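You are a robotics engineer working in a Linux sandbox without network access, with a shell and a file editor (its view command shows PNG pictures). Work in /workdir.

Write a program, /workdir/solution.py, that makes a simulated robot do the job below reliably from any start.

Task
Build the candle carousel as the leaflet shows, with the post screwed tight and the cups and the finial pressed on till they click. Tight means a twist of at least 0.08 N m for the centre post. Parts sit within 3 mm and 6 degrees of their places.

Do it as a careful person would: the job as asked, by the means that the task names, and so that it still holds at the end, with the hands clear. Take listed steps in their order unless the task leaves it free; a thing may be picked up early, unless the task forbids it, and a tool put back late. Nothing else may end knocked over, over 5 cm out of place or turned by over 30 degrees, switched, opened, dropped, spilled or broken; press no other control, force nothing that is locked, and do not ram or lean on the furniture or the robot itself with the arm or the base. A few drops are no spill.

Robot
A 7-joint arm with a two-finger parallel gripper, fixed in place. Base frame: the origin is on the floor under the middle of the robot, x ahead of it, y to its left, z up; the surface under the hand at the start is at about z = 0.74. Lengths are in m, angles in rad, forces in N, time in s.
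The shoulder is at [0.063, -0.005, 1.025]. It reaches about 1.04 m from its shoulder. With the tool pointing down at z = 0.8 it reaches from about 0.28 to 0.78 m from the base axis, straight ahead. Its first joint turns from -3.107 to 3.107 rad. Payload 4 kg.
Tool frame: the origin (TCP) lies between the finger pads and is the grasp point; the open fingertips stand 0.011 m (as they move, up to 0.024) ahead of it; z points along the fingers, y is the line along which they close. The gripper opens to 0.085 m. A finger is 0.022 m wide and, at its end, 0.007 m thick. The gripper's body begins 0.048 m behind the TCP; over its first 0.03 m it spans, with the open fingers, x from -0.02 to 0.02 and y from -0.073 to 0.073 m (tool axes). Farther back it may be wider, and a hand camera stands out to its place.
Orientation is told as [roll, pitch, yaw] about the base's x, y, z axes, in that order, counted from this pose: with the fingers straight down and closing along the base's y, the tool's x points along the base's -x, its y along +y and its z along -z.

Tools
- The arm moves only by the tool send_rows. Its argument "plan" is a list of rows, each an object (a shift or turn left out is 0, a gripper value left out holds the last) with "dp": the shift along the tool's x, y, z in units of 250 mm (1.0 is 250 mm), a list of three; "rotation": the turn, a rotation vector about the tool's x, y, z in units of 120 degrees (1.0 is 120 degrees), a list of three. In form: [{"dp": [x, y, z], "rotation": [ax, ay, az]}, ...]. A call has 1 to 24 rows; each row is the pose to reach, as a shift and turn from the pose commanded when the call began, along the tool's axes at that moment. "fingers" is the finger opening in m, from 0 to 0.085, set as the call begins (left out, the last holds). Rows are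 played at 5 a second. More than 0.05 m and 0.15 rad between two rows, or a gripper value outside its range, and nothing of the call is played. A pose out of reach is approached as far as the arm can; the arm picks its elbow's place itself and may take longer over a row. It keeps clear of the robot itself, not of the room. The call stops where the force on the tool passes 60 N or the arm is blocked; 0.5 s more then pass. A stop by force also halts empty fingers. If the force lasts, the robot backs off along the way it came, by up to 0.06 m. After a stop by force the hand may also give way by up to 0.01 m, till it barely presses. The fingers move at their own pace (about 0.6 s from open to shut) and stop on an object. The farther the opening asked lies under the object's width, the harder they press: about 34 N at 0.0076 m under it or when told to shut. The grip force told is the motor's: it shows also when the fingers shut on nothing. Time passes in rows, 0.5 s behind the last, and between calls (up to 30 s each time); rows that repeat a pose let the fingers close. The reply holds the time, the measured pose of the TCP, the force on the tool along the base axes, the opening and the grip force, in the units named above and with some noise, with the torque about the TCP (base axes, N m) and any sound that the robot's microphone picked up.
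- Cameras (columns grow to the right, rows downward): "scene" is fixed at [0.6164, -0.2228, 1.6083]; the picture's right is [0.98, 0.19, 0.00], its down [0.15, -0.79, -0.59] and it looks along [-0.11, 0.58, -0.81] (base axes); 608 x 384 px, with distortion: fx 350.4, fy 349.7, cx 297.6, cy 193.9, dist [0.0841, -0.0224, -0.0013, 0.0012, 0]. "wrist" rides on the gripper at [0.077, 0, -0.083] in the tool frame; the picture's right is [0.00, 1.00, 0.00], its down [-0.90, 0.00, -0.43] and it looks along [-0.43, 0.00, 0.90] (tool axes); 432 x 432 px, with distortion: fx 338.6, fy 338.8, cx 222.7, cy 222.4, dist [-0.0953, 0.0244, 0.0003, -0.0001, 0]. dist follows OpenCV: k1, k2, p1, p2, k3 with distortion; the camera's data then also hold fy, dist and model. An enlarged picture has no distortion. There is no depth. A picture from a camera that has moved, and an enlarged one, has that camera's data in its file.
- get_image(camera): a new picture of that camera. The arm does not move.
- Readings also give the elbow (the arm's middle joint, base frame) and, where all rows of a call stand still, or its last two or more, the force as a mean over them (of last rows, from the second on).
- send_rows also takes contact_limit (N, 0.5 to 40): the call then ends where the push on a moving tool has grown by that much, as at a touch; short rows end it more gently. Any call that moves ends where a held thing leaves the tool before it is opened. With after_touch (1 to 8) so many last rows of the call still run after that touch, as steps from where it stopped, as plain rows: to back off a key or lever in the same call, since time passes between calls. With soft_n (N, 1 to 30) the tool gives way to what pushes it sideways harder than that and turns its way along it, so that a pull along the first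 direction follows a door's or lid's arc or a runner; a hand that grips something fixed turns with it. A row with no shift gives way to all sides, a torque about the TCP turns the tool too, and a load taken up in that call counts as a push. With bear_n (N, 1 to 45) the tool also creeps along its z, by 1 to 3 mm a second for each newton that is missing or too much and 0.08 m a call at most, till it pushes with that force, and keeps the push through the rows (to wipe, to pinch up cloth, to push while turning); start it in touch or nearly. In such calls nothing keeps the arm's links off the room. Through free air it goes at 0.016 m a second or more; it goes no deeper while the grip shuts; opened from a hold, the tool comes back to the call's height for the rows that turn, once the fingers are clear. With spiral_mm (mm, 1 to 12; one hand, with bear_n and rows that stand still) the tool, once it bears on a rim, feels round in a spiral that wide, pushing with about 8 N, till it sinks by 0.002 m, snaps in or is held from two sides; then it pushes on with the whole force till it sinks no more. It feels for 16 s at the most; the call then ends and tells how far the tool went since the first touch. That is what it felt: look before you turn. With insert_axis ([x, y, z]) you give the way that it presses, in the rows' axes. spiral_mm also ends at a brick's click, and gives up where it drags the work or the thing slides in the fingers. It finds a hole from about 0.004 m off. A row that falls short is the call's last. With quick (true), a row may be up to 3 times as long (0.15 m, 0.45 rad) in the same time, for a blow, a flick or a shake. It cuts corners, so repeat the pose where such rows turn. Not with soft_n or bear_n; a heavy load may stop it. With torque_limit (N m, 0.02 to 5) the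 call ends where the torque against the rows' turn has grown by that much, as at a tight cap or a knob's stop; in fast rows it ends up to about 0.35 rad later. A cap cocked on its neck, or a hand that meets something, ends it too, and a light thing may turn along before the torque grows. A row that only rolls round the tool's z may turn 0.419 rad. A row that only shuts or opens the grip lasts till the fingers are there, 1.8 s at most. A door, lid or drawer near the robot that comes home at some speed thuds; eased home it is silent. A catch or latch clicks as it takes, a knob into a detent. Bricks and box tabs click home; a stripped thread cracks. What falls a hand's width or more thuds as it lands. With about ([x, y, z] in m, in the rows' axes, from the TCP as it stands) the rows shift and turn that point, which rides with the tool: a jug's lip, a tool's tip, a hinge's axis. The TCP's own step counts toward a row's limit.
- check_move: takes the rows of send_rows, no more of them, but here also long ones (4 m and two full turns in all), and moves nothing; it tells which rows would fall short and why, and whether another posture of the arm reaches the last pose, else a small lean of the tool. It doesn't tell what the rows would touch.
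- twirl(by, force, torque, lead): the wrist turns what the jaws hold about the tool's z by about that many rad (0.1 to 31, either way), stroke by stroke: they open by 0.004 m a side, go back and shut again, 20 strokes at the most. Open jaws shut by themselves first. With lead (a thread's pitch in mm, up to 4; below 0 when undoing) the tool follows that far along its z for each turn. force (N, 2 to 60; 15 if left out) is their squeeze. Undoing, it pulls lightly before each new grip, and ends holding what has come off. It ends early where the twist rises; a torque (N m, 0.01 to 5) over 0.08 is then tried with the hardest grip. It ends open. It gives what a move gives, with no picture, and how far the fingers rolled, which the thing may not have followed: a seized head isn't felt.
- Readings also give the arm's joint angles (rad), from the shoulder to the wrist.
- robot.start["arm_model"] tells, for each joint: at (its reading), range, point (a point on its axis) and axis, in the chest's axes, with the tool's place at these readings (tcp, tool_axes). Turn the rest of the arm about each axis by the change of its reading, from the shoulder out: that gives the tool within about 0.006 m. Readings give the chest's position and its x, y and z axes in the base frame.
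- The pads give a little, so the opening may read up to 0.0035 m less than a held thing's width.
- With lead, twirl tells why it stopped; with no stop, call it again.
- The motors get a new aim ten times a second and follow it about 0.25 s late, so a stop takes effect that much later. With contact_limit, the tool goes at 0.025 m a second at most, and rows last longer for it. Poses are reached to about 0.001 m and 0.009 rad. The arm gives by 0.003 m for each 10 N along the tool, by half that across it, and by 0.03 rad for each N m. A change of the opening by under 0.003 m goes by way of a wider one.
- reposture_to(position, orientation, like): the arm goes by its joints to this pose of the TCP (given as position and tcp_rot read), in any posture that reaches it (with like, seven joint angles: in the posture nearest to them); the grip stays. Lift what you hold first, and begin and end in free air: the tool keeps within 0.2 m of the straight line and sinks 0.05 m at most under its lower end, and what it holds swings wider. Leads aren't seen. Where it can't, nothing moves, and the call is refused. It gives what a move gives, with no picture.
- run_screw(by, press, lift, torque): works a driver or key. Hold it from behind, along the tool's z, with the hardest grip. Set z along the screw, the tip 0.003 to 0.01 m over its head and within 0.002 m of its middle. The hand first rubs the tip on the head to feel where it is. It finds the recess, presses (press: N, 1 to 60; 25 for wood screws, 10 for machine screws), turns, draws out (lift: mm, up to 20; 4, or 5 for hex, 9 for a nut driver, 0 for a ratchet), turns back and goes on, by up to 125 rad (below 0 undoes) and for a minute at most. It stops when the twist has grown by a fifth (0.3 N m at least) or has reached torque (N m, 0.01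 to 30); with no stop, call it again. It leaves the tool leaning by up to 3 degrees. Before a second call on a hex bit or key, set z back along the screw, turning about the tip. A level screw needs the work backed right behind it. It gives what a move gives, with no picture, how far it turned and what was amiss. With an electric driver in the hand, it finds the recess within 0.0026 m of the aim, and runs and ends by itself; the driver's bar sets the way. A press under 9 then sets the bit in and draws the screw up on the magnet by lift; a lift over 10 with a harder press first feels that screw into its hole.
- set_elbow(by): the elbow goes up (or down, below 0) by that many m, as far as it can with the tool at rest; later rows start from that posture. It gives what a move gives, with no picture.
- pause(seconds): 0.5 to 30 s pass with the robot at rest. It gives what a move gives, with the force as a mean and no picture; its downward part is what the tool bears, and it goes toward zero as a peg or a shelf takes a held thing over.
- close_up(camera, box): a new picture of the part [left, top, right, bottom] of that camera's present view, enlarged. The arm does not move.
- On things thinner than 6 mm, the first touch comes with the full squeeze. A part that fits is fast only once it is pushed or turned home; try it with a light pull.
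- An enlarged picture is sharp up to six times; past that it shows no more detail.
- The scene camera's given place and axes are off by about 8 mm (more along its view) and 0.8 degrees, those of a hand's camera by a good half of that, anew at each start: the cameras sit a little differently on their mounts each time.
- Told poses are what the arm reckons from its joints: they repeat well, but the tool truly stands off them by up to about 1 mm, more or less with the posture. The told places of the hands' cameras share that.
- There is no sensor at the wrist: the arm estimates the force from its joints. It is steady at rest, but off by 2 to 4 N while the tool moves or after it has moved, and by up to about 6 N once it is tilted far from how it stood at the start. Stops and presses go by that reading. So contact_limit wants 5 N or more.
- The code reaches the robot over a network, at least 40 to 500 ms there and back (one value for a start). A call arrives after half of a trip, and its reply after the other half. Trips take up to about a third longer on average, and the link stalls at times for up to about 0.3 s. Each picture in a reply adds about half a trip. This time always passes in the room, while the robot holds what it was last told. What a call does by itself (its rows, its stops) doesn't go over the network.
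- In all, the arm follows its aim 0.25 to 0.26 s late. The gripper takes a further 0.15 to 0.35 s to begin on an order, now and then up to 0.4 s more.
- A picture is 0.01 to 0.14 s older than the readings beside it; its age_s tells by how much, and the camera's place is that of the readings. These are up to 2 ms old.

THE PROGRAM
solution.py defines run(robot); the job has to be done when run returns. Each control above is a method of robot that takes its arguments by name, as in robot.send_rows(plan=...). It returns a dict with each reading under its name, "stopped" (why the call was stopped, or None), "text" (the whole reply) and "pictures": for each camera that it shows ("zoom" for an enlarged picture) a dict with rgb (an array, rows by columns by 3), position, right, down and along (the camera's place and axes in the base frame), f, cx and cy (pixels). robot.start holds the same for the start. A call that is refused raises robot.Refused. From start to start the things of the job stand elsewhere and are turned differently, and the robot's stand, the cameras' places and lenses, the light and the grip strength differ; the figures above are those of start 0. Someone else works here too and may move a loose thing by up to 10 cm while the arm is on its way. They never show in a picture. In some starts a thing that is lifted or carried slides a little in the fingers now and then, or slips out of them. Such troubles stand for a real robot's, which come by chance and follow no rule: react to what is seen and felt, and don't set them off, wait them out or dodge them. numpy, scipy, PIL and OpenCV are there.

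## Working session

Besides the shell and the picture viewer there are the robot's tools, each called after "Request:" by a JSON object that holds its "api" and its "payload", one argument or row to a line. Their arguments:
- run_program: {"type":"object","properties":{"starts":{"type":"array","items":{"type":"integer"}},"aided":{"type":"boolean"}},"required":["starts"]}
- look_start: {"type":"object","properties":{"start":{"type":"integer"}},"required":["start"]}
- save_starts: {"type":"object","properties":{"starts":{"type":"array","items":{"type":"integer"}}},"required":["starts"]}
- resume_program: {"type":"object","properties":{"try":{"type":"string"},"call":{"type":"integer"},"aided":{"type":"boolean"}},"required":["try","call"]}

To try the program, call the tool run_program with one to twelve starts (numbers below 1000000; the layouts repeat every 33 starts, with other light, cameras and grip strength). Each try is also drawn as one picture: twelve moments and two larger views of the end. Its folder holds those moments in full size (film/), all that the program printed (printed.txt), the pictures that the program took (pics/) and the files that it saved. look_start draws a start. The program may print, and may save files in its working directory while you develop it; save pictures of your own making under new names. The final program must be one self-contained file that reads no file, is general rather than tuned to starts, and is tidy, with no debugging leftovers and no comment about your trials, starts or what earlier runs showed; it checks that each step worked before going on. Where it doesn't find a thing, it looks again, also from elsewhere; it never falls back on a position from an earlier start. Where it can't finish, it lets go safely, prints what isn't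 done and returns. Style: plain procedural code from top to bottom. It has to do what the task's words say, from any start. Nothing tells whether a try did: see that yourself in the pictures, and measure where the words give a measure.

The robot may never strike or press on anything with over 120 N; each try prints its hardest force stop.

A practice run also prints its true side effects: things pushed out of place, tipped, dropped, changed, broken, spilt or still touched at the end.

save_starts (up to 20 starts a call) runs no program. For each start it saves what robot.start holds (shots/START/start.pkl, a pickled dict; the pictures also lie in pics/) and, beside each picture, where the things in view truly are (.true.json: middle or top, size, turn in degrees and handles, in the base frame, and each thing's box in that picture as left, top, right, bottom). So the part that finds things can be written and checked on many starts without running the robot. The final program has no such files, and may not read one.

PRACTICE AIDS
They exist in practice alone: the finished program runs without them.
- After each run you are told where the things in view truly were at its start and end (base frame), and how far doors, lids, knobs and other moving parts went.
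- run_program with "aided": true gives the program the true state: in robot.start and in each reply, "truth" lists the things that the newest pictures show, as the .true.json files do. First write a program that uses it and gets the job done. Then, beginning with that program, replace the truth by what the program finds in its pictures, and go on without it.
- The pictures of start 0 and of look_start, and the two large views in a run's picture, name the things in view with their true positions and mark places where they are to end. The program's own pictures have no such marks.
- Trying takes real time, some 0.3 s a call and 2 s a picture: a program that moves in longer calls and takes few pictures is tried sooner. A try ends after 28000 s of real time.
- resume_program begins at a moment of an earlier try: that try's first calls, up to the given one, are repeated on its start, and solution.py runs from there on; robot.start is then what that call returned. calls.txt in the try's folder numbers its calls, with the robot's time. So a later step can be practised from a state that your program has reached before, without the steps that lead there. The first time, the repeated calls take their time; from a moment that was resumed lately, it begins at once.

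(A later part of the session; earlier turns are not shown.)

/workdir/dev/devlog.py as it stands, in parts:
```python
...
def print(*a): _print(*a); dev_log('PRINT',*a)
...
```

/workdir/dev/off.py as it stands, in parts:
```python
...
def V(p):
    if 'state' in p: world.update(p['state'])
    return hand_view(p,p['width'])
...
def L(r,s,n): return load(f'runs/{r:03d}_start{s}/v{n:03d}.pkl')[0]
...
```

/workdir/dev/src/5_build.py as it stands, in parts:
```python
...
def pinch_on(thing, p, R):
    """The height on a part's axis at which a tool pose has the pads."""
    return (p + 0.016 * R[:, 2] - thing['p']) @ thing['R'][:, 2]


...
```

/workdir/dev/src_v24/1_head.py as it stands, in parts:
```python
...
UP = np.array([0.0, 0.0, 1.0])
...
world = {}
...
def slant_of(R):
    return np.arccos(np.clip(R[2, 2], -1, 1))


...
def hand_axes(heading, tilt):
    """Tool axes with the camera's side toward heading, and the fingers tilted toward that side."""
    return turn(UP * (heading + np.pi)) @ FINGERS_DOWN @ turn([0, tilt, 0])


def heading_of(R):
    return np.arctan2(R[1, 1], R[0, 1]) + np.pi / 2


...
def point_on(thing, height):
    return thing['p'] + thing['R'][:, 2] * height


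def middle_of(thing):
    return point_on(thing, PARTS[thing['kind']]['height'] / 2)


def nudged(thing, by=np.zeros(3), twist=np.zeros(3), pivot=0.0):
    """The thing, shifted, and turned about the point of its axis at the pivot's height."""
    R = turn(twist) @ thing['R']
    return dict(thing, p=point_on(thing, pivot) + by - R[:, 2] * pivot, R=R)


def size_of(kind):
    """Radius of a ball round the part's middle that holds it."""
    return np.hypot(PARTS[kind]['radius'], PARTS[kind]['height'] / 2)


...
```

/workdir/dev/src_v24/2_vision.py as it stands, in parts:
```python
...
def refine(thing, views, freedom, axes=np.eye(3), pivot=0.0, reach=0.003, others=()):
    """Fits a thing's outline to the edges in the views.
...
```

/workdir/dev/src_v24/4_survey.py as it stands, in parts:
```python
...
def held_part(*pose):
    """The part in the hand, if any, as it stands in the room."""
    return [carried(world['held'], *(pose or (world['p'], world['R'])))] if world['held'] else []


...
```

View /tmp/m.jpg

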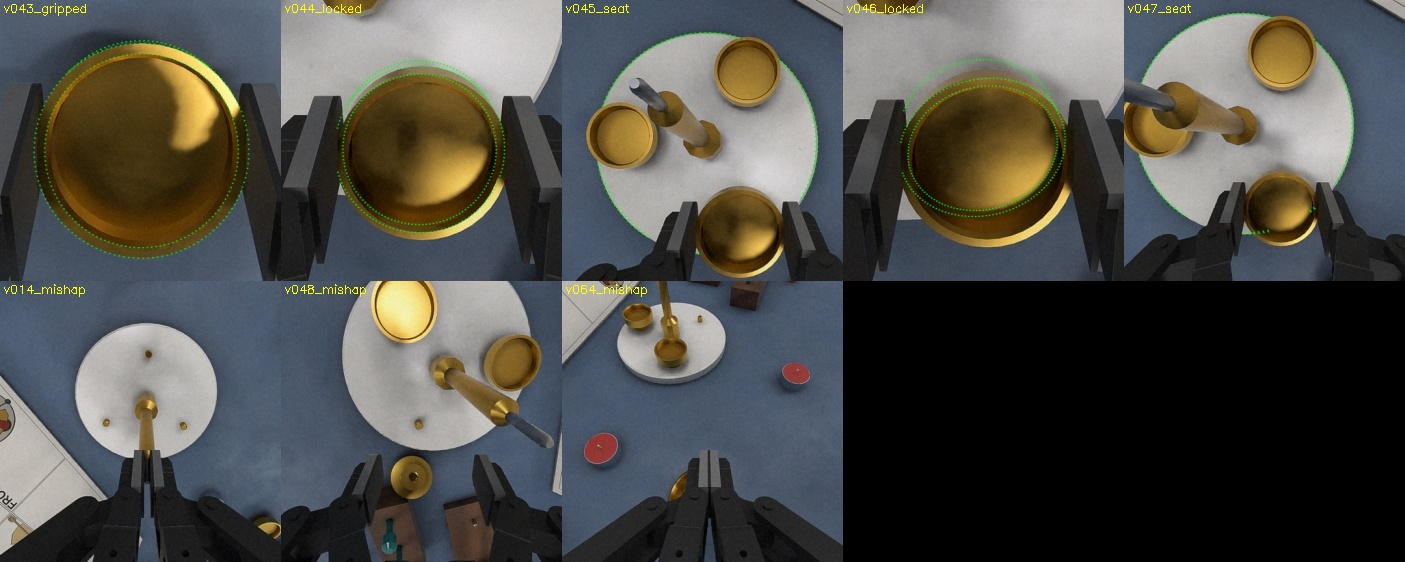

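```bash
cd /workdir; sed -n 160,262p dev/src/2_vision.py; cat > tmp/t.py <<'E'
exec(open('dev/off.py').read())
for n in (44,46):
    d=L(40,84,n); v=V(d)
    part=held_part()[0]; kind,pivot=part['kind'],pinch_on(part,world['p'],world['R'])
    axes,reach=hand_axes(heading_of(world['R']),0),max(0.002,size_of(kind)/15)
    print(n,pivot,[(x['centre'],x['tilt']) for x in d['truth'] if 'cup' in x['name']])
    for swing in (0,-0.15,0.15):
        for down in (0,0.004,0.008,-0.005):
            f=refine(nudged(part,-down*UP,swing*axes[:,1],pivot),[v],[0.003,0.0003,0.005,0.01,0.1,0.1],axes,pivot,reach)
            print(swing,down,middle_of(f),f"{np.degrees(slant_of(f['R'])):.1f} m {f['match']:.2f}",(point_on(f,pivot)-point_on(part,pivot))@axes*1e3)
E
python3 tmp/t.py
```

```text
        sides = [np.cross(b - a, hit - a) @ normal > 0 for a, b in zip(plate, np.roll(plate, -1, 0))]
        hidden |= (reach > 0.003) & np.all(sides, 0)
    return hidden


def hidden_by_hand(view, points):
    p, R = view['tool']
    local, eye = (points - p) @ R, (view['p'] - p) @ R
    hidden = np.zeros(len(points), bool)
    for box in hand_boxes(view['opening'])[:4] + [(-0.001, 0.0003, -0.001), (0.001, 0.001, 0.001)]:
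        for side in (1, -1):
            cuts = (box[:, None] * (1, side, 1) - local) / (eye - local + 1e-12)
            hidden |= np.maximum(cuts.min(0).max(1), 0) < np.minimum(cuts.max(0).min(1), 1)
    return hidden


def visible_edges(thing, view, others):
    """Edge points and tangents of a thing that the view should show, in the thing's frame."""
    shape, p, R = visible_shape(thing), thing['p'], thing['R']
    eye, step = (view['p'] - p) @ R, 5 * pixel_size(view, middle_of(thing))
    edges = [turned_edges(profile, eye - offset, step) + np.r_[offset, 0, 0, 0] for profile, offset in solids(shape)]
    for plate in plates(shape):
        for a, b in zip(plate, plate[1:]):
            points = line(a, b, 2 * step)
            edges.append(np.c_[points, np.tile(unit(b - a), (len(points), 1))])
    edges = np.vstack(edges)
    points = edges[:, :3] @ R.T + p
    pixels = project(view, points)
    keep = ((pixels > 4) & (pixels < np.array(view['rgb'].shape[1::-1]) - 5)).all(1)
    keep &= ~hidden_by(shape, edges[:, :3], eye) & ~hidden_by_hand(view, points)
    for other in others:
        keep &= ~hidden_by(other['kind'], (points - other['p']) @ other['R'], (view['p'] - other['p']) @ other['R'])
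    return edges[keep, :3], edges[keep, 3:]


def nearest_edges(image, pixels, normals, reach):
    """Distance along each normal to the likeliest edge in the image, and a weight for it."""
    steps = np.arange(-reach - 2, reach + 2.1, 0.5)
    cuts = 0
    for aside in (-1.5, -0.5, 0.5, 1.5):
        at = (pixels + aside * normals[:, ::-1] * (1, -1))[:, None] + steps[:, None] * normals[:, None]
        cuts = cuts + cv2.remap(image, at.astype(np.float32), None, cv2.INTER_LINEAR, borderMode=cv2.BORDER_REPLICATE)
    slope = np.linalg.norm(np.atleast_3d(gaussian_filter1d(cuts / 2, 1.4, axis=1, order=1)), axis=2)
    peak = (slope > np.roll(slope, 1, 1)) & (slope >= np.roll(slope, -1, 1)) & (np.abs(steps) <= reach)
    merit = peak * slope / (slope + 8) * np.exp(-(steps / reach) ** 2)
    rows, best = np.arange(len(pixels)), np.clip(merit.argmax(1), 1, len(steps) - 2)
    before, top, after = slope[rows, best - 1], slope[rows, best], slope[rows, best + 1]
    found = (merit[rows, best] > 0) & (top > 2.5)
    distance = steps[best] + 0.25 * (before - after) / np.minimum(before - 2 * top + after, -1e-6)
    return distance * found, found * top / (top + 6)


def refine(thing, views, freedom, axes=np.eye(3), pivot=0.0, reach=0.003, others=()):
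    """Fits a thing's outline to the edges in the views.

    freedom: how far it may be off along and about the given axes, at the pivot's height on its axis.
    The result has 'match', the share of its outline that lies on edges, and 'spread', its covariance.
    """
    fit = dict(thing, match=0.0, spread=np.eye(6))
    anchor = point_on(thing, pivot)
    whiten = np.kron(np.eye(2), axes.T) / np.array(freedom)[:, None]
    for share in (1, 1, 0.7, 0.5, 0.3, 0.15, 0, 0):
        centre = point_on(fit, pivot)
        rows = [whiten]
        wanted = [-whiten @ np.r_[centre - anchor, turn_vector(fit['R'] @ thing['R'].T)]]
        on_edge = []
        for view in views:
            points, tangents = visible_edges(fit, view, others)
            if len(points) < 6:
                continue
            points, tangents = points @ fit['R'].T + fit['p'], tangents @ fit['R'].T
            pixels = project(view, points)
            normals = unit(project(view, points + 1e-5 * tangents) - pixels)[:, ::-1] * (-1, 1)
            span = np.clip(round(share * reach / pixel_size(view, middle_of(fit))), 2, 30)
            rgb = view['rgb']
            image = rgb[..., 0] - rgb[..., 1] if visible_shape(fit) == 'wax' else rgb
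            distance, weight = nearest_edges(image, pixels, normals, span)
            on_edge.append((weight > 0.35) & (np.abs(distance) < 1.3))
            weight = weight / np.sqrt(1 + (distance / (0.4 * span)) ** 2)
            slope = np.column_stack([((project(view, points + 1e-5 * d) - pixels) * normals).sum(1) / 1e-5
                                     for d in np.eye(3)])
            rows.append(np.c_[slope, np.cross(points - centre, slope)] * weight[:, None])
            wanted.append(distance * weight)
        if not on_edge:
            return dict(fit, match=0.0)
        rows, wanted = np.vstack(rows), np.concatenate(wanted)
        fit['spread'] = np.linalg.inv(rows.T @ rows)
        change = fit['spread'] @ rows.T @ wanted
        fit['R'] = turn(change[3:]) @ fit['R']
        fit['p'] = centre + change[:3] - fit['R'][:, 2] * pivot
        fit['match'] = np.concatenate(on_edge).mean()
    return fit


def best_fit(guesses, *args, **options):
    """Refines one guess after the other, till one fits beyond doubt, and gives the best."""
    fits = []
    for guess in guesses:
        fits.append(refine(guess, *args, **options))
        if fits[-1]['match'] > 0.85:
            break
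    return max(fits, key=lambda fit: fit['match'])

44 0.01847228045139255 [([0.399, 0.405, 0.768], 0), ([0.495, 0.415, 0.768], 0), ([0.455, 0.326, 0.815], 7)]
0 0 [0.4552 0.3248 0.815 ] 3.1 m 0.59 [-1.1633  0.0256  1.3061]
0 0.004 [0.4549 0.3238 0.8074] 6.3 m 0.57 [-1.8317 -0.0046  8.985 ]
0 0.008 [0.4548 0.3237 0.8072] 7.1 m 0.57 [-1.9016  0.0094  9.1739]
0 -0.005 [0.4544 0.3224 0.815 ] 19.2 m 0.58 [-1.8944  0.0343  1.713 ]
-0.15 0 [0.4544 0.3223 0.8152] 20.6 m 0.55 [-1.8534  0.0837  1.5432]
-0.15 0.004 [0.455  0.3242 0.8097] 10.8 m 0.42 [-0.8996 -0.0192  6.6951]
-0.15 0.008 [0.4545 0.3229 0.8071] 21.4 m 0.42 [-1.176   0.1892  9.6824]
-0.15 -0.005 [0.4544 0.3223 0.8155] 20.9 m 0.53 [-1.8415  0.0346  1.2144]
0.15 0 [0.4552 0.3248 0.815 ] 3.0 m 0.58 [-1.1685 -0.0123  1.3147]
0.15 0.004 [0.4549 0.3239 0.8075] 5.8 m 0.57 [-1.79   -0.0074  8.8786]
0.15 0.008 [0.4551 0.3242 0.8054] 3.6 m 0.43 [-1.7143  0.1176 10.8993]
0.15 -0.005 [0.4552 0.3248 0.815 ] 3.0 m 0.60 [-1.1661  0.0119  1.3108]
46 0.02160204984968446 [([0.399, 0.405, 0.768], 0), ([0.495, 0.415, 0.768], 0), ([0.457, 0.325, 0.789], 3)]
0 0 [0.4566 0.3243 0.7829] 5.5 m 0.41 [-0.9274  0.1556  3.1356]
0 0.004 [0.4568 0.324  0.7822] 6.0 m 0.52 [-1.0139  0.4433  3.7697]
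0 0.008 [0.457  0.3262 0.7789] 4.2 m 0.37 [-0.5637 -0.1474  7.0947]
0 -0.005 [0.4572 0.3244 0.7878] 5.3 m 0.58 [-0.6798  0.5123 -1.8094]
-0.15 0 [0.456  0.3229 0.7853] 13.6 m 0.49 [-1.0251 -0.0387  0.8727]
-0.15 0.004 [0.4566 0.3228 0.7806] 10.7 m 0.54 [-1.4663  0.626   5.5104]
-0.15 0.008 [0.4553 0.3211 0.7778] 29.8 m 0.32 [-0.5271 -0.2509  9.4013]
-0.15 -0.005 [0.4569 0.3264 0.7919] 1.5 m 0.40 [ 0.5053 -0.4533 -5.9747]
0.15 0 [0.4568 0.3253 0.7844] 1.9 m 0.41 [-0.539  -0.0992  1.5027]
0.15 0.004 [0.457  0.3264 0.781 ] 4.0 m 0.39 [-0.3341 -0.216   4.9237]
0.15 0.008 [0.4571 0.3275 0.7762] 10.0 m 0.48 [-0.2505 -0.1497  9.9249]
0.15 -0.005 [0.4574 0.3248 0.788 ] 2.7 m 0.95 [-1.495   0.7151 -2.077 ]
```

```bash
cd /workdir && ls dev dev/src && wc -l dev/src/* && diff -r dev/src dev/src_v24
```

```text
dev:
build.py
cal.py
cal2.py
cal3.py
cal4.py
cal5.py
cal6.py
col.py
devlog.py
e1.py
e2.py
e3.py
e4.py
e5.py
e6.py
e7.py
ed.py
handpic.py
l.sh
lib0.py
lint.py
mont.py
off.py
p.sh
pk.py
resume.py
resume2.py
s.sh
show.py
slip.py
slip2.py
src
src_v15
src_v16
src_v17
src_v18
src_v19
src_v20
src_v21
src_v22
src_v23
src_v24
t1.py
t2.py
t3.py
tab.py
tw.py
vis0.py

dev/src:
1_head.py
2_vision.py
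3_motion.py
4_survey.py
5_build.py
6_main.py
  226 dev/src/1_head.py
  512 dev/src/2_vision.py
  279 dev/src/3_motion.py
  169 dev/src/4_survey.py
  724 dev/src/5_build.py
  113 dev/src/6_main.py
 2023 total
diff -r dev/src/5_build.py dev/src_v24/5_build.py
634,636c634
<         for pinch in (0.004, 0.0071, 0.0102):
<             if world['reading']['grasp_force'] < 18:
<                 set_fingers(COLLAR['width'] - pinch)
---
>         set_fingers(COLLAR['width'] - 0.006)
```

```bash
cd /workdir && cat dev/src/1_head.py dev/src/2_vision.py
```

```text
"""Build the candle carousel: post, three cups, three tealights, fan, finial, three drops.

The hand camera surveys the table and is calibrated on the carousel's foot. Each part is found by
its colour, measured by fitting its outline, measured again in the hand, put in its place under a
force limit, and looked at once more when the fingers are clear.
"""
import cv2
import numpy as np
from scipy.ndimage import gaussian_filter1d
from scipy.optimize import least_squares
from scipy.spatial.transform import Rotation

TABLE = 0.74
UP = np.array([0.0, 0.0, 1.0])
THIRD = 2 * np.pi / 3

SHOULDER = np.array([0.06, 0.0, 1.025])
UPPER_ARM, FOREARM, HAND_LENGTH = 0.4208, 0.3143, 0.3095
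REACH = 0.72
MAST_HEAD = np.array([-0.055, 0.154, 1.43])
WIDE_OPEN = 0.085
WRIST_DRUMS = np.array([[(0, -0.2), (0.038, -0.104)], [(0, -0.36), (0.047, -0.15)]])
FINGERS_DOWN = np.diag([-1.0, 1.0, -1.0])
LENS = np.array([0.077, 0.0, -0.083])
LENS_AXES = Rotation.from_euler('zy', (np.pi / 2, -0.445)).as_matrix()

# Turned shapes as (radius, height) in mm, from the bottom round to the top.
PROFILES = {
    'foot': [(86, 0), (86, 13), (84, 15), (0, 15)],
    'stud': [(3, 15), (3, 25.2), (2, 28), (0, 28)],
    'peg': [(3.95, 15), (3.95, 23), (3, 24), (0, 24)],
    'post': [(0, 0), (12.6, 0), (12.6, 26), (6, 32), (6, 114), (2, 118), (2, 138), (1.2, 140), (0, 140)],
    'cup': [(0, 0), (13, 0), (13, 13.5), (22.47, 13.5), (22.47, 24), (20.27, 24)],
    'tealight': [(0, 0), (18, 0), (19, 1), (19, 18), (0, 18)],
    'wax': [(18.37, 17.8), (0, 17.8)],
    'tin': [(0, 0), (18, 0)],
    'fan': [(8, 9), (8, 36), (3, 36), (3, 43), (2, 44), (0, 44)],
    'ring': [(4.4, 6), (8, 6), (8, 10), (4.4, 10), (4.4, 6)],
    'finial': [(0, 0), (9, 0), (10, 10), (9.6, 16.8), (6.4, 26.2), (0.8, 36), (0, 36)],
    'drop': [(0, 0), (0.7, 0), (3, 9), (3.5, 16), (3.5, 44), (7.17, 48), (7.17, 59), (4, 63), (0, 63)],
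    'head': [(3.5, 28), (3.5, 44), (7.17, 48), (7.17, 59), (4, 63), (0, 63)],
}
BLADE = np.array([(10, 2.7, 9), (62.1, 19.4, 15.9), (68.1, -0.2, 8), (62, -19.8, 0.2), (10, -2.8, 7)]) / 1000
PEG_CIRCLE, RING_CIRCLE = 0.056, 0.086
COLLAR = dict(width=0.0255, gape=0.04, tips=0.004)

# count: pieces in the kit; stock: a part's height over the table as it is supplied;
# width: across the grip; gape: finger opening round it; tips: height of the fingertips on it;
# seat: its height when built in; travel: its way from first touch down to the seat;
# lying: its slant when it has fallen over; holds: where it may be taken then, as (height, width).
PARTS = {
    'foot': dict(count=1, colour='white', radius=0.086, height=0.028, stock=0.0),
    'fan': dict(count=1, colour='brass', radius=0.094, height=0.044, stock=0.0205, width=0.016, gape=0.034,
                tips=0.016, seat=0.1355, travel=0.0205, lying=0.3, holds=[(0.028, 0.016)]),
    'post': dict(count=1, colour='brass', radius=0.013, height=0.140, stock=0.012, width=0.012, gape=0.034,
                 tips=0.081, seat=0.016, travel=0.012, lying=1.64, holds=[(0.055, 0.012), (0.09, 0.012)]),
    'cup': dict(count=3, colour='brass', radius=0.0225, height=0.024, stock=0.0, width=0.045, gape=0.060,
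                tips=0.009, seat=0.016, travel=0.008, lying=1.4, holds=[(0.018, 0.045)]),
    'tealight': dict(count=3, colour='red', radius=0.019, height=0.018, stock=0.0, width=0.038, gape=0.053,
                     tips=0.009, seat=0.032, travel=0.008, lying=1.57, holds=[(0.012, 0.038)]),
    'drop': dict(count=3, colour='teal', radius=0.007, height=0.063, stock=0.006, width=0.0144, gape=0.030,
                 tips=0.0505, seat=0.098, travel=0.0475, lying=1.465, holds=[(0.054, 0.0144), (0.028, 0.007)]),
    'finial': dict(count=1, colour='orange', radius=0.010, height=0.036, stock=0.0, width=0.0196, gape=0.036,
                   tips=0.004, seat=0.1715, travel=0.008, lying=1.63, holds=[(0.0125, 0.0196)]),
}
ORDER = ('post', 'cup', 'tealight', 'fan', 'finial', 'drop')
TRIES_PER_STEP = 7

# All that is known at the moment: readings, the commanded pose, the camera's error, the things.
world = {}


# ---------------------------------------------------------------- geometry

def turn(vector):
    return Rotation.from_rotvec(vector).as_matrix()


def turn_vector(matrix):
    return Rotation.from_matrix(matrix).as_rotvec()


def unit(vector):
    return vector / (np.linalg.norm(vector, axis=-1, keepdims=True) + 1e-15)


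def wrap(angle, period=2 * np.pi):
    return (angle + period / 2) % period - period / 2


def level(angle):
    return np.array([np.cos(angle), np.sin(angle), 0.0])


def bearing(p):
    return np.arctan2(p[1] - SHOULDER[1], p[0] - SHOULDER[0])


def apart(p, q):
    return np.hypot(p[0] - q[0], p[1] - q[1])


def yaw_of(R):
    return np.arctan2(R[1, 0] - R[0, 1], R[0, 0] + R[1, 1])


def slant_of(R):
    return np.arccos(np.clip(R[2, 2], -1, 1))


def angle_between(a, b):
    """The angle between two lines, given by their directions."""
    return np.arccos(min(abs(a @ b), 1))


def shortest_turn(a, b):
    """The least rotation that takes direction a to direction b."""
    axis = np.cross(a, b)
    return turn(unit(axis) * np.arctan2(np.linalg.norm(axis), a @ b))


def hand_axes(heading, tilt):
    """Tool axes with the camera's side toward heading, and the fingers tilted toward that side."""
    return turn(UP * (heading + np.pi)) @ FINGERS_DOWN @ turn([0, tilt, 0])


def heading_of(R):
    return np.arctan2(R[1, 1], R[0, 1]) + np.pi / 2


def new_thing(kind, p, R=np.eye(3)):
    """A thing is 'sure' as long as there is no doubt about what it stands on and which way up."""
    return dict(kind=kind, p=np.array(p, float), R=np.array(R), sure=True)


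def point_on(thing, height):
    return thing['p'] + thing['R'][:, 2] * height


def middle_of(thing):
    return point_on(thing, PARTS[thing['kind']]['height'] / 2)


def nudged(thing, by=np.zeros(3), twist=np.zeros(3), pivot=0.0):
    """The thing, shifted, and turned about the point of its axis at the pivot's height."""
    R = turn(twist) @ thing['R']
    return dict(thing, p=point_on(thing, pivot) + by - R[:, 2] * pivot, R=R)


def size_of(kind):
    """Radius of a ball round the part's middle that holds it."""
    return np.hypot(PARTS[kind]['radius'], PARTS[kind]['height'] / 2)


def solids(shape):
    """The turned solids of a shape, as (profile, offset)."""
    names = [(shape, np.zeros(3))]
    if shape == 'foot':
        names += [('stud', np.zeros(3))] + [('peg', PEG_CIRCLE * level(k * THIRD)) for k in range(3)]
    if shape == 'fan':
        names += [('ring', RING_CIRCLE * level(k * THIRD)) for k in range(3)]
    return [(np.array(PROFILES[name]) / 1000, offset) for name, offset in names]


def plates(shape):
    return [BLADE @ turn(UP * (k + 0.5) * THIRD / 2).T for k in range(6)] if shape == 'fan' else []


def circle(radius, height, count):
    angles = np.arange(count) * 2 * np.pi / count
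    return np.c_[radius * np.cos(angles), radius * np.sin(angles), np.full(count, height)]


def line(a, b, step):
    count = max(1, int(np.linalg.norm(b - a) / step))
    return a + (b - a) * (np.arange(count)[:, None] + 0.5) / count


def skin(kind):
    """Points on a part's surface, in its own frame."""
    if kind not in world['skins']:
        points = [line(a, b, 0.01) for plate in plates(kind) for a, b in zip(plate, plate[1:])] + plates(kind)
        for profile, offset in solids(kind):
            for a, b in zip(profile, profile[1:]):
                for radius, height in np.linspace(a, b, 1 + int(np.linalg.norm(b - a) / 0.012), endpoint=False):
                    points.append(circle(radius, height, 4 + int(radius * 500)) + offset)
        world['skins'][kind] = np.vstack(points)
    return world['skins'][kind]


def surface(thing):
    return skin(thing['kind']) @ thing['R'].T + thing['p']


def floor_of(thing):
    return surface(thing)[:, 2].min()


def fallen(thing):
    return slant_of(thing['R']) > 0.6


def fingertip(opening):
    """How far the fingertips stand ahead of the TCP."""
    return 0.011 + 0.93 * (np.sqrt(0.05715 ** 2 - (opening / 2 - 0.005) ** 2) - 0.043)


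def hand_boxes(opening):
    """The half of the hand on the tool's +y side, as boxes (low corner, high corner)."""
    half, tip = opening / 2, fingertip(opening)
    return np.array([
        [(-0.011, half, tip - 0.038), (0.011, half + 0.0075, tip)],
        [(-0.008, half, tip - 0.038), (0.008, half + 0.014, tip - 0.006)],
        [(-0.014, half, tip - 0.056), (0.014, half + 0.033, tip - 0.038)],
        [(-0.019, half / 2, -0.085), (0.019, 0.063 + half / 4, tip - 0.056)],
        [(-0.014, -0.042, -0.105), (0.014, 0.042, -0.048)],
        [(-0.054, -0.017, -0.122), (-0.030, 0.017, -0.084)],
        [(0.066, -0.014, -0.118), (0.100, 0.014, -0.082)],
        [(0.030, -0.006, -0.128), (0.070, 0.006, -0.104)],
        [(0.030, -0.047, -0.166), (0.079, 0.047, -0.140)]])


def hand_corners(R, opening):
    """The corners of the hand's boxes about the TCP, indexed by box, side and corner."""
    return np.array([[[(x, side * y, z) for x in box[:, 0] for y in box[:, 1] for z in box[:, 2]]
                      for side in (1, -1)] for box in hand_boxes(opening)]) @ R.T
# ---------------------------------------------------------------- pictures

def corrected(view):
    """Sets a hand camera view's true place from its told place and the calibration."""
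    p, R = view['told']
    view['p'], view['R'] = p + R @ world['lens error'][:3], R @ turn(world['lens error'][3:])
    return view


def make_view(picture):
    u, _, vt = np.linalg.svd(np.column_stack([picture['right'], picture['down'], picture['along']]))
    p, R = np.array(picture['position']), u @ vt
    rgb = picture['rgb'].astype(np.float32)
    return dict(told=(p, R), p=p, R=R, f=picture['f'], centre=np.array([picture['cx'], picture['cy']]),
                rgb=rgb, colours=colours(rgb))


def colours(rgb):
    """A mask for each material, by the ratios of red and blue to green."""
    smooth = cv2.GaussianBlur(rgb, (0, 0), 0.7) + 4
    red, blue = np.log(smooth[..., 0] / smooth[..., 1]), np.log(smooth[..., 2] / smooth[..., 1])
    table = (blue - red > 0.16) & (blue > 0.05) & (red > -0.4)
    table_light = np.median(smooth[..., 1][table]) if table.sum() > 500 else 80
    grey = (np.abs(red - 0.03) < 0.11) & (blue > -0.22) & (blue < 0.08) & ~table
    return dict(table=table, grey=grey, blueness=cv2.GaussianBlur(blue - red, (0, 0), 1),
                pale=grey & (smooth[..., 1] > 1.1 * table_light),
                white=grey & (smooth[..., 1] > 1.35 * table_light),
                brass=(blue < -0.36) & (red < -0.75 * blue),
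                orange=(blue < -0.3) & (red > 0.3) & (red > 0.1 - 0.26 * blue) & (red < 0.1 - blue),
                red=(red > 0.42) & (blue > -0.4 * red),
                teal=(red < -0.3) & (blue < -0.33 * red))


def project(view, points):
    local = (points - view['p']) @ view['R']
    return view['centre'] + view['f'] * local[..., :2] / np.maximum(local[..., 2:], 0.005)


def back_project(view, pixel, z):
    ray = view['R'] @ np.r_[(pixel - view['centre']) / view['f'], 1]
    return view['p'] + ray * (z - view['p'][2]) / min(ray[2], -0.05)


def pixel_size(view, point):
    return max((point - view['p']) @ view['R'][:, 2], 0.03) / view['f']


def paint(view, bodies):
    """Mask of convex bodies, each given by its corners."""
    mask = np.zeros(view['rgb'].shape[:2], np.uint8)
    for corners in bodies:
        pixels = np.clip(project(view, corners), -3000, 3000)
        cv2.fillConvexPoly(mask, cv2.convexHull(np.round(pixels * 16).astype(np.int32)), 1, shift=4)
    return mask


def grow(mask, pixels):
    size = 2 * int(pixels) + 1
    return cv2.dilate(mask.astype(np.uint8), cv2.getStructuringElement(cv2.MORPH_ELLIPSE, (size, size))) > 0


def broad(mask, pixels):
    """A mask without its lines and specks."""
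    return grow(~grow(~mask, pixels), pixels)


def tool_pose(view):
    """The tool's pose when a hand camera picture was taken."""
    p, R = view['told']
    return p - R @ LENS_AXES.T @ LENS, R @ LENS_AXES.T


def hand_view(picture, opening):
    view = corrected(make_view(picture))
    p, R = tool_pose(view)
    fingers = p + hand_corners(R, opening)[:3].reshape(-1, 8, 3)
    view.update(tool=(p, R), opening=opening, fingers=grow(paint(view, fingers), view['f'] / 80))
    return view


def look(point=None, radius=0.0):
    """A hand camera picture of the ball round a point, or of the camera's whole view."""
    box = [0, 0, 432, 432]
    p, R = world['p'], world['R']
    if point is not None:
        lens = world['first pictures']['wrist']
        aim = corrected(dict(told=(p + R @ LENS, R @ LENS_AXES), f=lens['f'],
                             centre=np.array([lens['cx'], lens['cy']])))
        half = np.clip(radius / pixel_size(aim, point), 36, 216)
        u, v = np.clip(project(aim, point), half, 432 - half)
        box = [int(u - half), int(v - half), int(u + half), int(v + half)]
    picture = world['robot'].close_up(camera='wrist', box=box)['pictures']['zoom']
    view = hand_view(picture, world['reading']['width'])
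    world['p'], world['R'] = view['tool']
    world['reading error'] += 0.2 * (world['reading']['position'] - world['p'] - world['reading error'])
    return view


def lookup(mask, pixels, outside=False):
    u, v = np.round(np.clip(pixels, -1, 5000)).astype(int).T
    inside = (u >= 0) & (v >= 0) & (u < mask.shape[1]) & (v < mask.shape[0])
    return np.where(inside, mask[v * inside, u * inside], outside).T


# ---------------------------------------------------------------- fitting outlines

def visible_shape(thing):
    """What shows of a thing: a tealight's tin mirrors the table, and the block hides a drop's stem."""
    if thing['kind'] == 'tealight' and abs(thing['R'][2, 2]) > 0.7:
        return 'wax' if thing['R'][2, 2] > 0 else 'tin'
    if thing['kind'] == 'drop' and thing['p'][2] < TABLE + 0.015 and slant_of(thing['R']) < 0.3:
        return 'head'
    return thing['kind']


def turned_edges(profile, eye, step):
    """Points and tangents on the creases and the contour of a turned solid that face the eye."""
    sides = np.diff(profile, axis=0)
    normals = unit(sides[:, ::-1] * (1, -1))
    distance, toward = np.hypot(eye[0], eye[1]), np.arctan2(eye[1], eye[0])
    edges = []
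    for i, (radius, height) in enumerate(profile):
        if radius > 0:
            points = circle(radius, height, int(np.clip(2 * np.pi * radius / step, 6, 140)))
            outward = unit(points * (1, 1, 0))
            sight = np.c_[((eye - points) * outward).sum(1), eye[2] - points[:, 2]]
            faces = normals[max(i - 1, 0):i + 1]
            facing = (sight @ faces.T > 0).sum(1)
            keep = facing >= 1 if faces[0] @ faces[-1] < 0.85 else facing == 1
            edges.append(np.c_[points, np.cross(UP, outward)][keep])
    for (radius, height), (widening, rise) in zip(profile, sides):
        offset = radius + widening / rise * (eye[2] - height) if rise > 0 else np.inf
< truncated lines 359-450 >
...ctor(fit['R'] @ thing['R'].T)]]
        on_edge = []
        for view in views:
            points, tangents = visible_edges(fit, view, others)
            if len(points) < 6:
                continue
            points, tangents = points @ fit['R'].T + fit['p'], tangents @ fit['R'].T
            pixels = project(view, points)
            normals = unit(project(view, points + 1e-5 * tangents) - pixels)[:, ::-1] * (-1, 1)
            span = np.clip(round(share * reach / pixel_size(view, middle_of(fit))), 2, 30)
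            rgb = view['rgb']
            image = rgb[..., 0] - rgb[..., 1] if visible_shape(fit) == 'wax' else rgb
            distance, weight = nearest_edges(image, pixels, normals, span)
            on_edge.append((weight > 0.35) & (np.abs(distance) < 1.3))
            weight = weight / np.sqrt(1 + (distance / (0.4 * span)) ** 2)
            slope = np.column_stack([((project(view, points + 1e-5 * d) - pixels) * normals).sum(1) / 1e-5
                                     for d in np.eye(3)])
            rows.append(np.c_[slope, np.cross(points - centre, slope)] * weight[:, None])
            wanted.append(distance * weight)
        if not on_edge:
            return dict(fit, match=0.0)
        rows, wanted = np.vstack(rows), np.concatenate(wanted)
        fit['spread'] = np.linalg.inv(rows.T @ rows)
        change = fit['spread'] @ rows.T @ wanted
        fit['R'] = turn(change[3:]) @ fit['R']
        fit['p'] = centre + change[:3] - fit['R'][:, 2] * pivot
        fit['match'] = np.concatenate(on_edge).mean()
    return fit


def best_fit(guesses, *args, **options):
    """Refines one guess after the other, till one fits beyond doubt, and gives the best."""
    fits = []
    for guess in guesses:
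        fits.append(refine(guess, *args, **options))
        if fits[-1]['match'] > 0.85:
            break
    return max(fits, key=lambda fit: fit['match'])


# ---------------------------------------------------------------- finding things

def silhouette(thing, view, shape=None):
    """Mask of a thing's coloured body, without the post's steel needle and a lying tealight's mirroring bottom."""
    shape = shape or visible_shape(thing)
    bodies = plates(shape)
    for profile, offset in solids(shape):
        profile = profile[profile[:, 1] < 0.12]
        bodies += [np.vstack([circle(*a, 20), circle(*b, 20)]) + offset for a, b in zip(profile, profile[1:])]
    mask = paint(view, [body @ thing['R'].T + thing['p'] for body in bodies])
    if shape == 'tealight' == visible_shape(thing) and (view['p'] - thing['p']) @ thing['R'][:, 2] < 0:
        mask[silhouette(thing, view, 'tin') > 0] = 0
    return mask


def best_overlap(thing, view, evidence, reach):
    """Slides a thing's silhouette over a colour mask: the best score and the shift in pixels."""
    if visible_shape(thing) == 'tin':
        evidence = evidence * ~view['colours']['red']
    size = pixel_size(view, middle_of(thing))
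    rim = int(np.clip(0.006 / size, 2, 12))
    half = int(min(1.4 * size_of(thing['kind']) / size, 330)) + rim
    corner = np.round(project(view, middle_of(thing))) - half
    patch = dict(view, centre=view['centre'] - corner, rgb=np.empty((2 * half + 1, 2 * half + 1, 0)))
    inside = silhouette(thing, patch) > 0
    border = grow(inside, rim) & ~inside
    kernel = inside / max(inside.sum(), 1) - 0.7 * border / max(border.sum(), 1)
    reach = int(reach) + 1
    cutout = np.c_[np.eye(2), reach - corner]
    window = cv2.warpAffine(evidence, cutout, (2 * (half + reach) + 1,) * 2, borderValue=0.4)
    _, score, _, at = cv2.minMaxLoc(cv2.matchTemplate(window, kernel.astype(np.float32), cv2.TM_CCORR))
    return score, np.array(at) - reach


def small_patches(mask, view):
    """The patches of a mask that are about as large as a tealight, each with the size of its pixels."""
    count, labels, stats, centres = cv2.connectedComponentsWithStats(mask.astype(np.uint8))
    for k in range(1, count):
        size = pixel_size(view, back_project(view, centres[k], TABLE))
        if 0.0001 < stats[k, 4] * size ** 2 < 0.0025:
            yield labels == k, size


def bare_tin(view):
    """Mask of what may be a fallen tealight's tin: grey amid bare table, or broad, pale and bluer than the foot."""
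    foot, hues = built('foot')[0], view['colours']
    margin = min(0.003 / pixel_size(view, back_project(view, view['centre'], TABLE)), 20) + 1
    grey = hues['grey'] & ~view['fingers'] & ~grow(silhouette(foot, view), margin)
    bluer = hues['pale'] & ~view['fingers'] & (hues['blueness'] > foot['blueness'] + 0.022)
    tin = np.zeros(grey.shape, bool)
    for patch, size in small_patches(broad(grey, 1), view):
        tin |= patch & (hues['table'][grow(patch, 0.008 / size + 1) & ~patch].mean() > 0.35)
    for patch, _ in small_patches(broad(bluer, 2 * margin), view):
        tin |= patch
    return tin


def colour_evidence(kind, view, known, upright=True):
    """1 where the view has the kind's colour, 0 where not, 0.4 where something else is in the way."""
    evidence = view['colours'][PARTS[kind]['colour']].astype(np.float32)
    if kind == 'tealight' and not upright:
        evidence[bare_tin(view)] = 1
    blocked = view['fingers'] | (kind == 'foot') & (view['colours']['brass'] | view['colours']['red'])
    evidence[blocked] = np.maximum(evidence[blocked], 0.4)
    if world['leaflet'] is not None:
        evidence[paint(view, [leaflet_face(2, 2)]) > 0] = 0
    for other in known:
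        if other['kind'] != 'foot':
            covered = grow(silhouette(other, view, other['kind']), 0.002 / pixel_size(view, other['p']) + 1)
            alike = {PARTS[kind]['colour'], PARTS[other['kind']]['colour']} <= {'brass', 'orange'}
            evidence[covered] = 0.4 if alike or other['kind'] == kind else np.maximum(evidence[covered], 0.4)
    return evidence


def slide_onto(thing, view, evidence, reach):
    """The thing, moved level to where its silhouette covers the evidence best."""
    for pixels in (reach, 5):
        score, offset = best_overlap(thing, view, evidence, pixels)
        middle = middle_of(thing)
        moved = back_project(view, project(view, middle) + offset, middle[2]) - middle
        thing = dict(thing, p=thing['p'] + moved, score=score)
        if score < 0.35:
            break
    return thing


def attitudes(kind, slants):
    """Axes of a part at the given slants, turned every way that makes a difference."""
    spins = np.arange(12) * THIRD / 12 if kind == 'fan' else [0]
    return [turn(slant * level(way)) @ turn(UP * spin) for slant in slants for spin in spins
            for way in np.linspace(0, 2 * np.pi, 1 + int((30 - len(spins)) * np.sin(slant)), endpoint=False)]


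def standing_poses(kind):
    """The ways a part stands as it is supplied, as (height over the table, axes)."""
    return [(PARTS[kind]['stock'], R) for R in attitudes(kind, [0])]


def fallen_poses(kind):
    lying = PARTS[kind]['lying']
    slants = {'fan': [0, lying], 'post': [0, lying], 'cup': [0.96, np.pi], 'tealight': [lying, np.pi]}
    return [(-floor_of(new_thing(kind, np.zeros(3), R)), R) for R in attitudes(kind, slants.get(kind, [lying]))]


def peg_yaw(foot, view):
    """The foot's turn, from where the circle of its pegs is not white."""
    pixels = project(view, foot['p'] + circle(PEG_CIRCLE, 0.02, 360))
    dark = 1.0 * lookup(~view['colours']['white'] & ~view['fingers'], pixels)
    marks = dark + lookup(view['colours']['brass'], pixels)
    return np.radians(gaussian_filter1d(marks.reshape(3, 120).sum(0), 3, mode='wrap').argmax())


def find(kind, view, known, poses, upright=True):
    """All the things of a kind that a view shows besides the known ones, the best first."""
    evidence, sway = colour_evidence(kind, view, known, upright), 0.005 if upright else 0.05
    _, _, stats, centres = cv2.connectedComponentsWithStats(grow(evidence > 0.5, 2).astype(np.uint8))
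    found = []
    for (_, _, wide, tall, area), centre in zip(stats[1:], centres[1:]):
        spot = back_project(view, centre, TABLE + 0.02)
        size = pixel_size(view, spot)
        if apart(spot, SHOULDER) > 1.05 or area * size ** 2 < 0.6 * PARTS[kind]['radius'] ** 2:
            continue
        guesses = []
        for floor in (0, 0.016, 0.04) if over_foot(new_thing(kind, spot)) else (0,):
            slid = []
            for height, R in poses:
                to_middle = R[:, 2] * PARTS[kind]['height'] / 2
                p = back_project(view, centre, TABLE + floor + height + to_middle[2]) - to_middle
                slid.append(slide_onto(new_thing(kind, p, R), view, evidence, min(max(wide, tall) / 2 + 4, 100)))
            guesses += sorted((g for g in slid if g['score'] > 0.42), key=lambda g: -g['score'])[:3]
        if kind == 'foot':
            guesses = [dict(g, R=turn(UP * peg_yaw(g, view))) for g in guesses]
        fits = [refine(g, [view], [0.01, 0.01, sway / 10, sway, sway, 0.2], reach=max(0.003, size_of(kind) / 15),
                       others=known) for g in guesses]
        for fit in fits:
            fit['score'] = best_overlap(fit, view, evidence, 0)[0]
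        fits = [fit for fit in fits if fit['score'] > 0.45 and fit['match'] > 0.45]
        found += sorted(fits, key=merit_of)[-1:]
    return sorted(found, key=merit_of, reverse=True)


def merit_of(fit):
    return fit['score'] + fit['match']


def leaflet_face(across, up):
    """A grid of points on the leaflet's sloping face."""
    foot, facing = world['leaflet']
    return np.array([foot + a * level(facing + np.pi / 2) + s * (0.134 * level(facing) + 0.265 * UP)
                     for a in np.linspace(-0.225, 0.225, across) for s in np.linspace(0, 1, up)])


def table_grid():
    x, y = np.meshgrid(np.arange(-0.4, 1.2, 0.01), np.arange(-1.1, 1.1, 0.01))
    return np.dstack([x, y, np.full_like(x, TABLE)])


def table_map(views, colour):
    """For each table cell: how many views show it, and how many show it in that colour."""
    grid = table_grid()
    seen = [lookup(~view['fingers'], project(view, grid)) for view in views]
    hits = [lookup(view['colours'][colour] & ~view['fingers'], project(view, grid)) for view in views]
    return np.sum(seen, 0), np.sum(hits, 0)


def find_leaflet(views):
    """The middle of the leaflet's lower edge and the way it slopes: white, with table on three sides."""
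    seen, white = table_map(views, 'white')
    white = (white / np.maximum(seen, 1)).astype(np.float32)
    table = (table_map(views, 'table')[1] > 0).astype(np.float32)
    offsets = np.dstack(np.meshgrid(*[np.arange(-30, 31) * 0.01] * 2))
    grid = table_grid()
    best, leaflet = 2.3, None
    for facing in np.radians(np.arange(-120, 120, 2)):
        back, aside = offsets @ level(facing)[:2], np.abs(offsets @ level(facing + np.pi / 2)[:2])
        zones = [(white, (back > 0) & (back < 0.04) & (aside < 0.21)),
                 (table, (back < 0) & (back > -0.03) & (aside < 0.21)),
                 (table, (back > 0) & (back < 0.04) & (aside > 0.22) & (aside < 0.27))]
        score = sum(cv2.filter2D(mask, -1, zone.astype(np.float32) / zone.sum()) for mask, zone in zones)
        if score.max() > best:
            best, leaflet = score.max(), (grid.reshape(-1, 3)[score.argmax()], facing)
    return leaflet


def over_foot(thing):
    reach = PARTS['foot']['radius'] + min(PARTS[thing['kind']]['radius'], 0.018)
    return any(apart(thing['p'], foot['p']) < reach for foot in built('foot'))


def find_more(views, least):
    """Adds the missing parts that the views show to the loose ones: as supplied, or else if they fit well enough."""
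    for kind in missing():
        known = all_but(None)
        taken = [other['p'] for other in known if other['kind'] == kind] + world['empty spots']
        fits = []
        for upright in (True, False) if world['built'] else (True,):
            poses = standing_poses(kind) if upright else fallen_poses(kind)
            fits += [dict(fit, sure=upright and not over_foot(fit))
                     for view in views for fit in find(kind, view, known, poses, upright)
                     if all(apart(fit['p'], spot) > 0.02 for spot in taken)]
            if fits and max(map(merit_of, fits)) > 1.4:
                break
        world['loose'] += sorted((fit for fit in fits if fit['sure'] or merit_of(fit) > least), key=merit_of)[-1:]


def crossing(views, pixels, near):
    """Where the lines of sight through one pixel of each view meet."""
    rays = [unit(back_project(view, pixel, TABLE) - view['p']) for view, pixel in zip(views, pixels)]
    across = [np.eye(3) - np.outer(ray, ray) for ray in rays] + [0.002 * np.eye(3)]
    return np.linalg.solve(sum(across), sum(a @ p for a, p in zip(across, [view['p'] for view in views] + [near])))


def patch_near(evidence, pixel, span):
    """The middle of the colour patch that is both large and near a pixel; None if there is none."""
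    count, _, stats, centres = cv2.connectedComponentsWithStats(grow(evidence > 0.5, 3).astype(np.uint8))
    weights = stats[1:, 4] / span ** 2 * np.exp(-(np.linalg.norm(centres[1:] - pixel, axis=1) / (2 * span)) ** 2)
    return centres[1 + weights.argmax()] if count > 1 and weights.max() > 0.04 else None


def locate(thing, views):
    """A part's whole pose, whichever way it lies, from several views of the place where it is thought to be."""
    kind, known, middle = thing['kind'], all_but(thing), middle_of(thing)
    sights = []
    for view in views:
        evidence = colour_evidence(kind, view, known, False)
        pixel = patch_near(evidence, project(view, middle), size_of(kind) / pixel_size(view, middle))
        sights += [] if pixel is None else [(view, evidence, pixel)]
    if not sights:
        return dict(thing, match=0.0, score=0.0)
    views, evidences, pixels = zip(*sights)
    middle = crossing(views, pixels, middle)

    def overlaid(guess, reach):
        scores, shifts = zip(*(best_overlap(guess, view, evidence, reach / pixel_size(view, middle))
                               for view, evidence in zip(views, evidences)))
        at = middle_of(guess)
        moved = crossing(views, [project(view, at) + by for view, by in zip(views, shifts)], at) - at
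        return dict(nudged(guess, moved * (reach > 0)), score=np.mean(scores))

    guesses = [overlaid(new_thing(kind, (middle[0], middle[1], TABLE + PARTS[kind]['stock'])), 0.005)]
    for slant in np.arange(0, 0.8, 0.25) if kind == 'fan' else np.linspace(0, np.pi, 13):
        turned = [overlaid(new_thing(kind, middle - R[:, 2] * PARTS[kind]['height'] / 2, R), size_of(kind) / 2)
                  for R in attitudes(kind, [slant])]
        guesses += sorted(turned, key=lambda guess: -guess['score'])[:3]
    fits = [refine(guess, views, [0.01, 0.01, 0.01, 0.2, 0.2, 0.2], reach=max(0.003, size_of(kind) / 10), others=known)
            for guess in guesses if guess['score'] > max(other['score'] for other in guesses) - 0.3]
    return max((overlaid(fit, 0) for fit in fits), key=merit_of)
```

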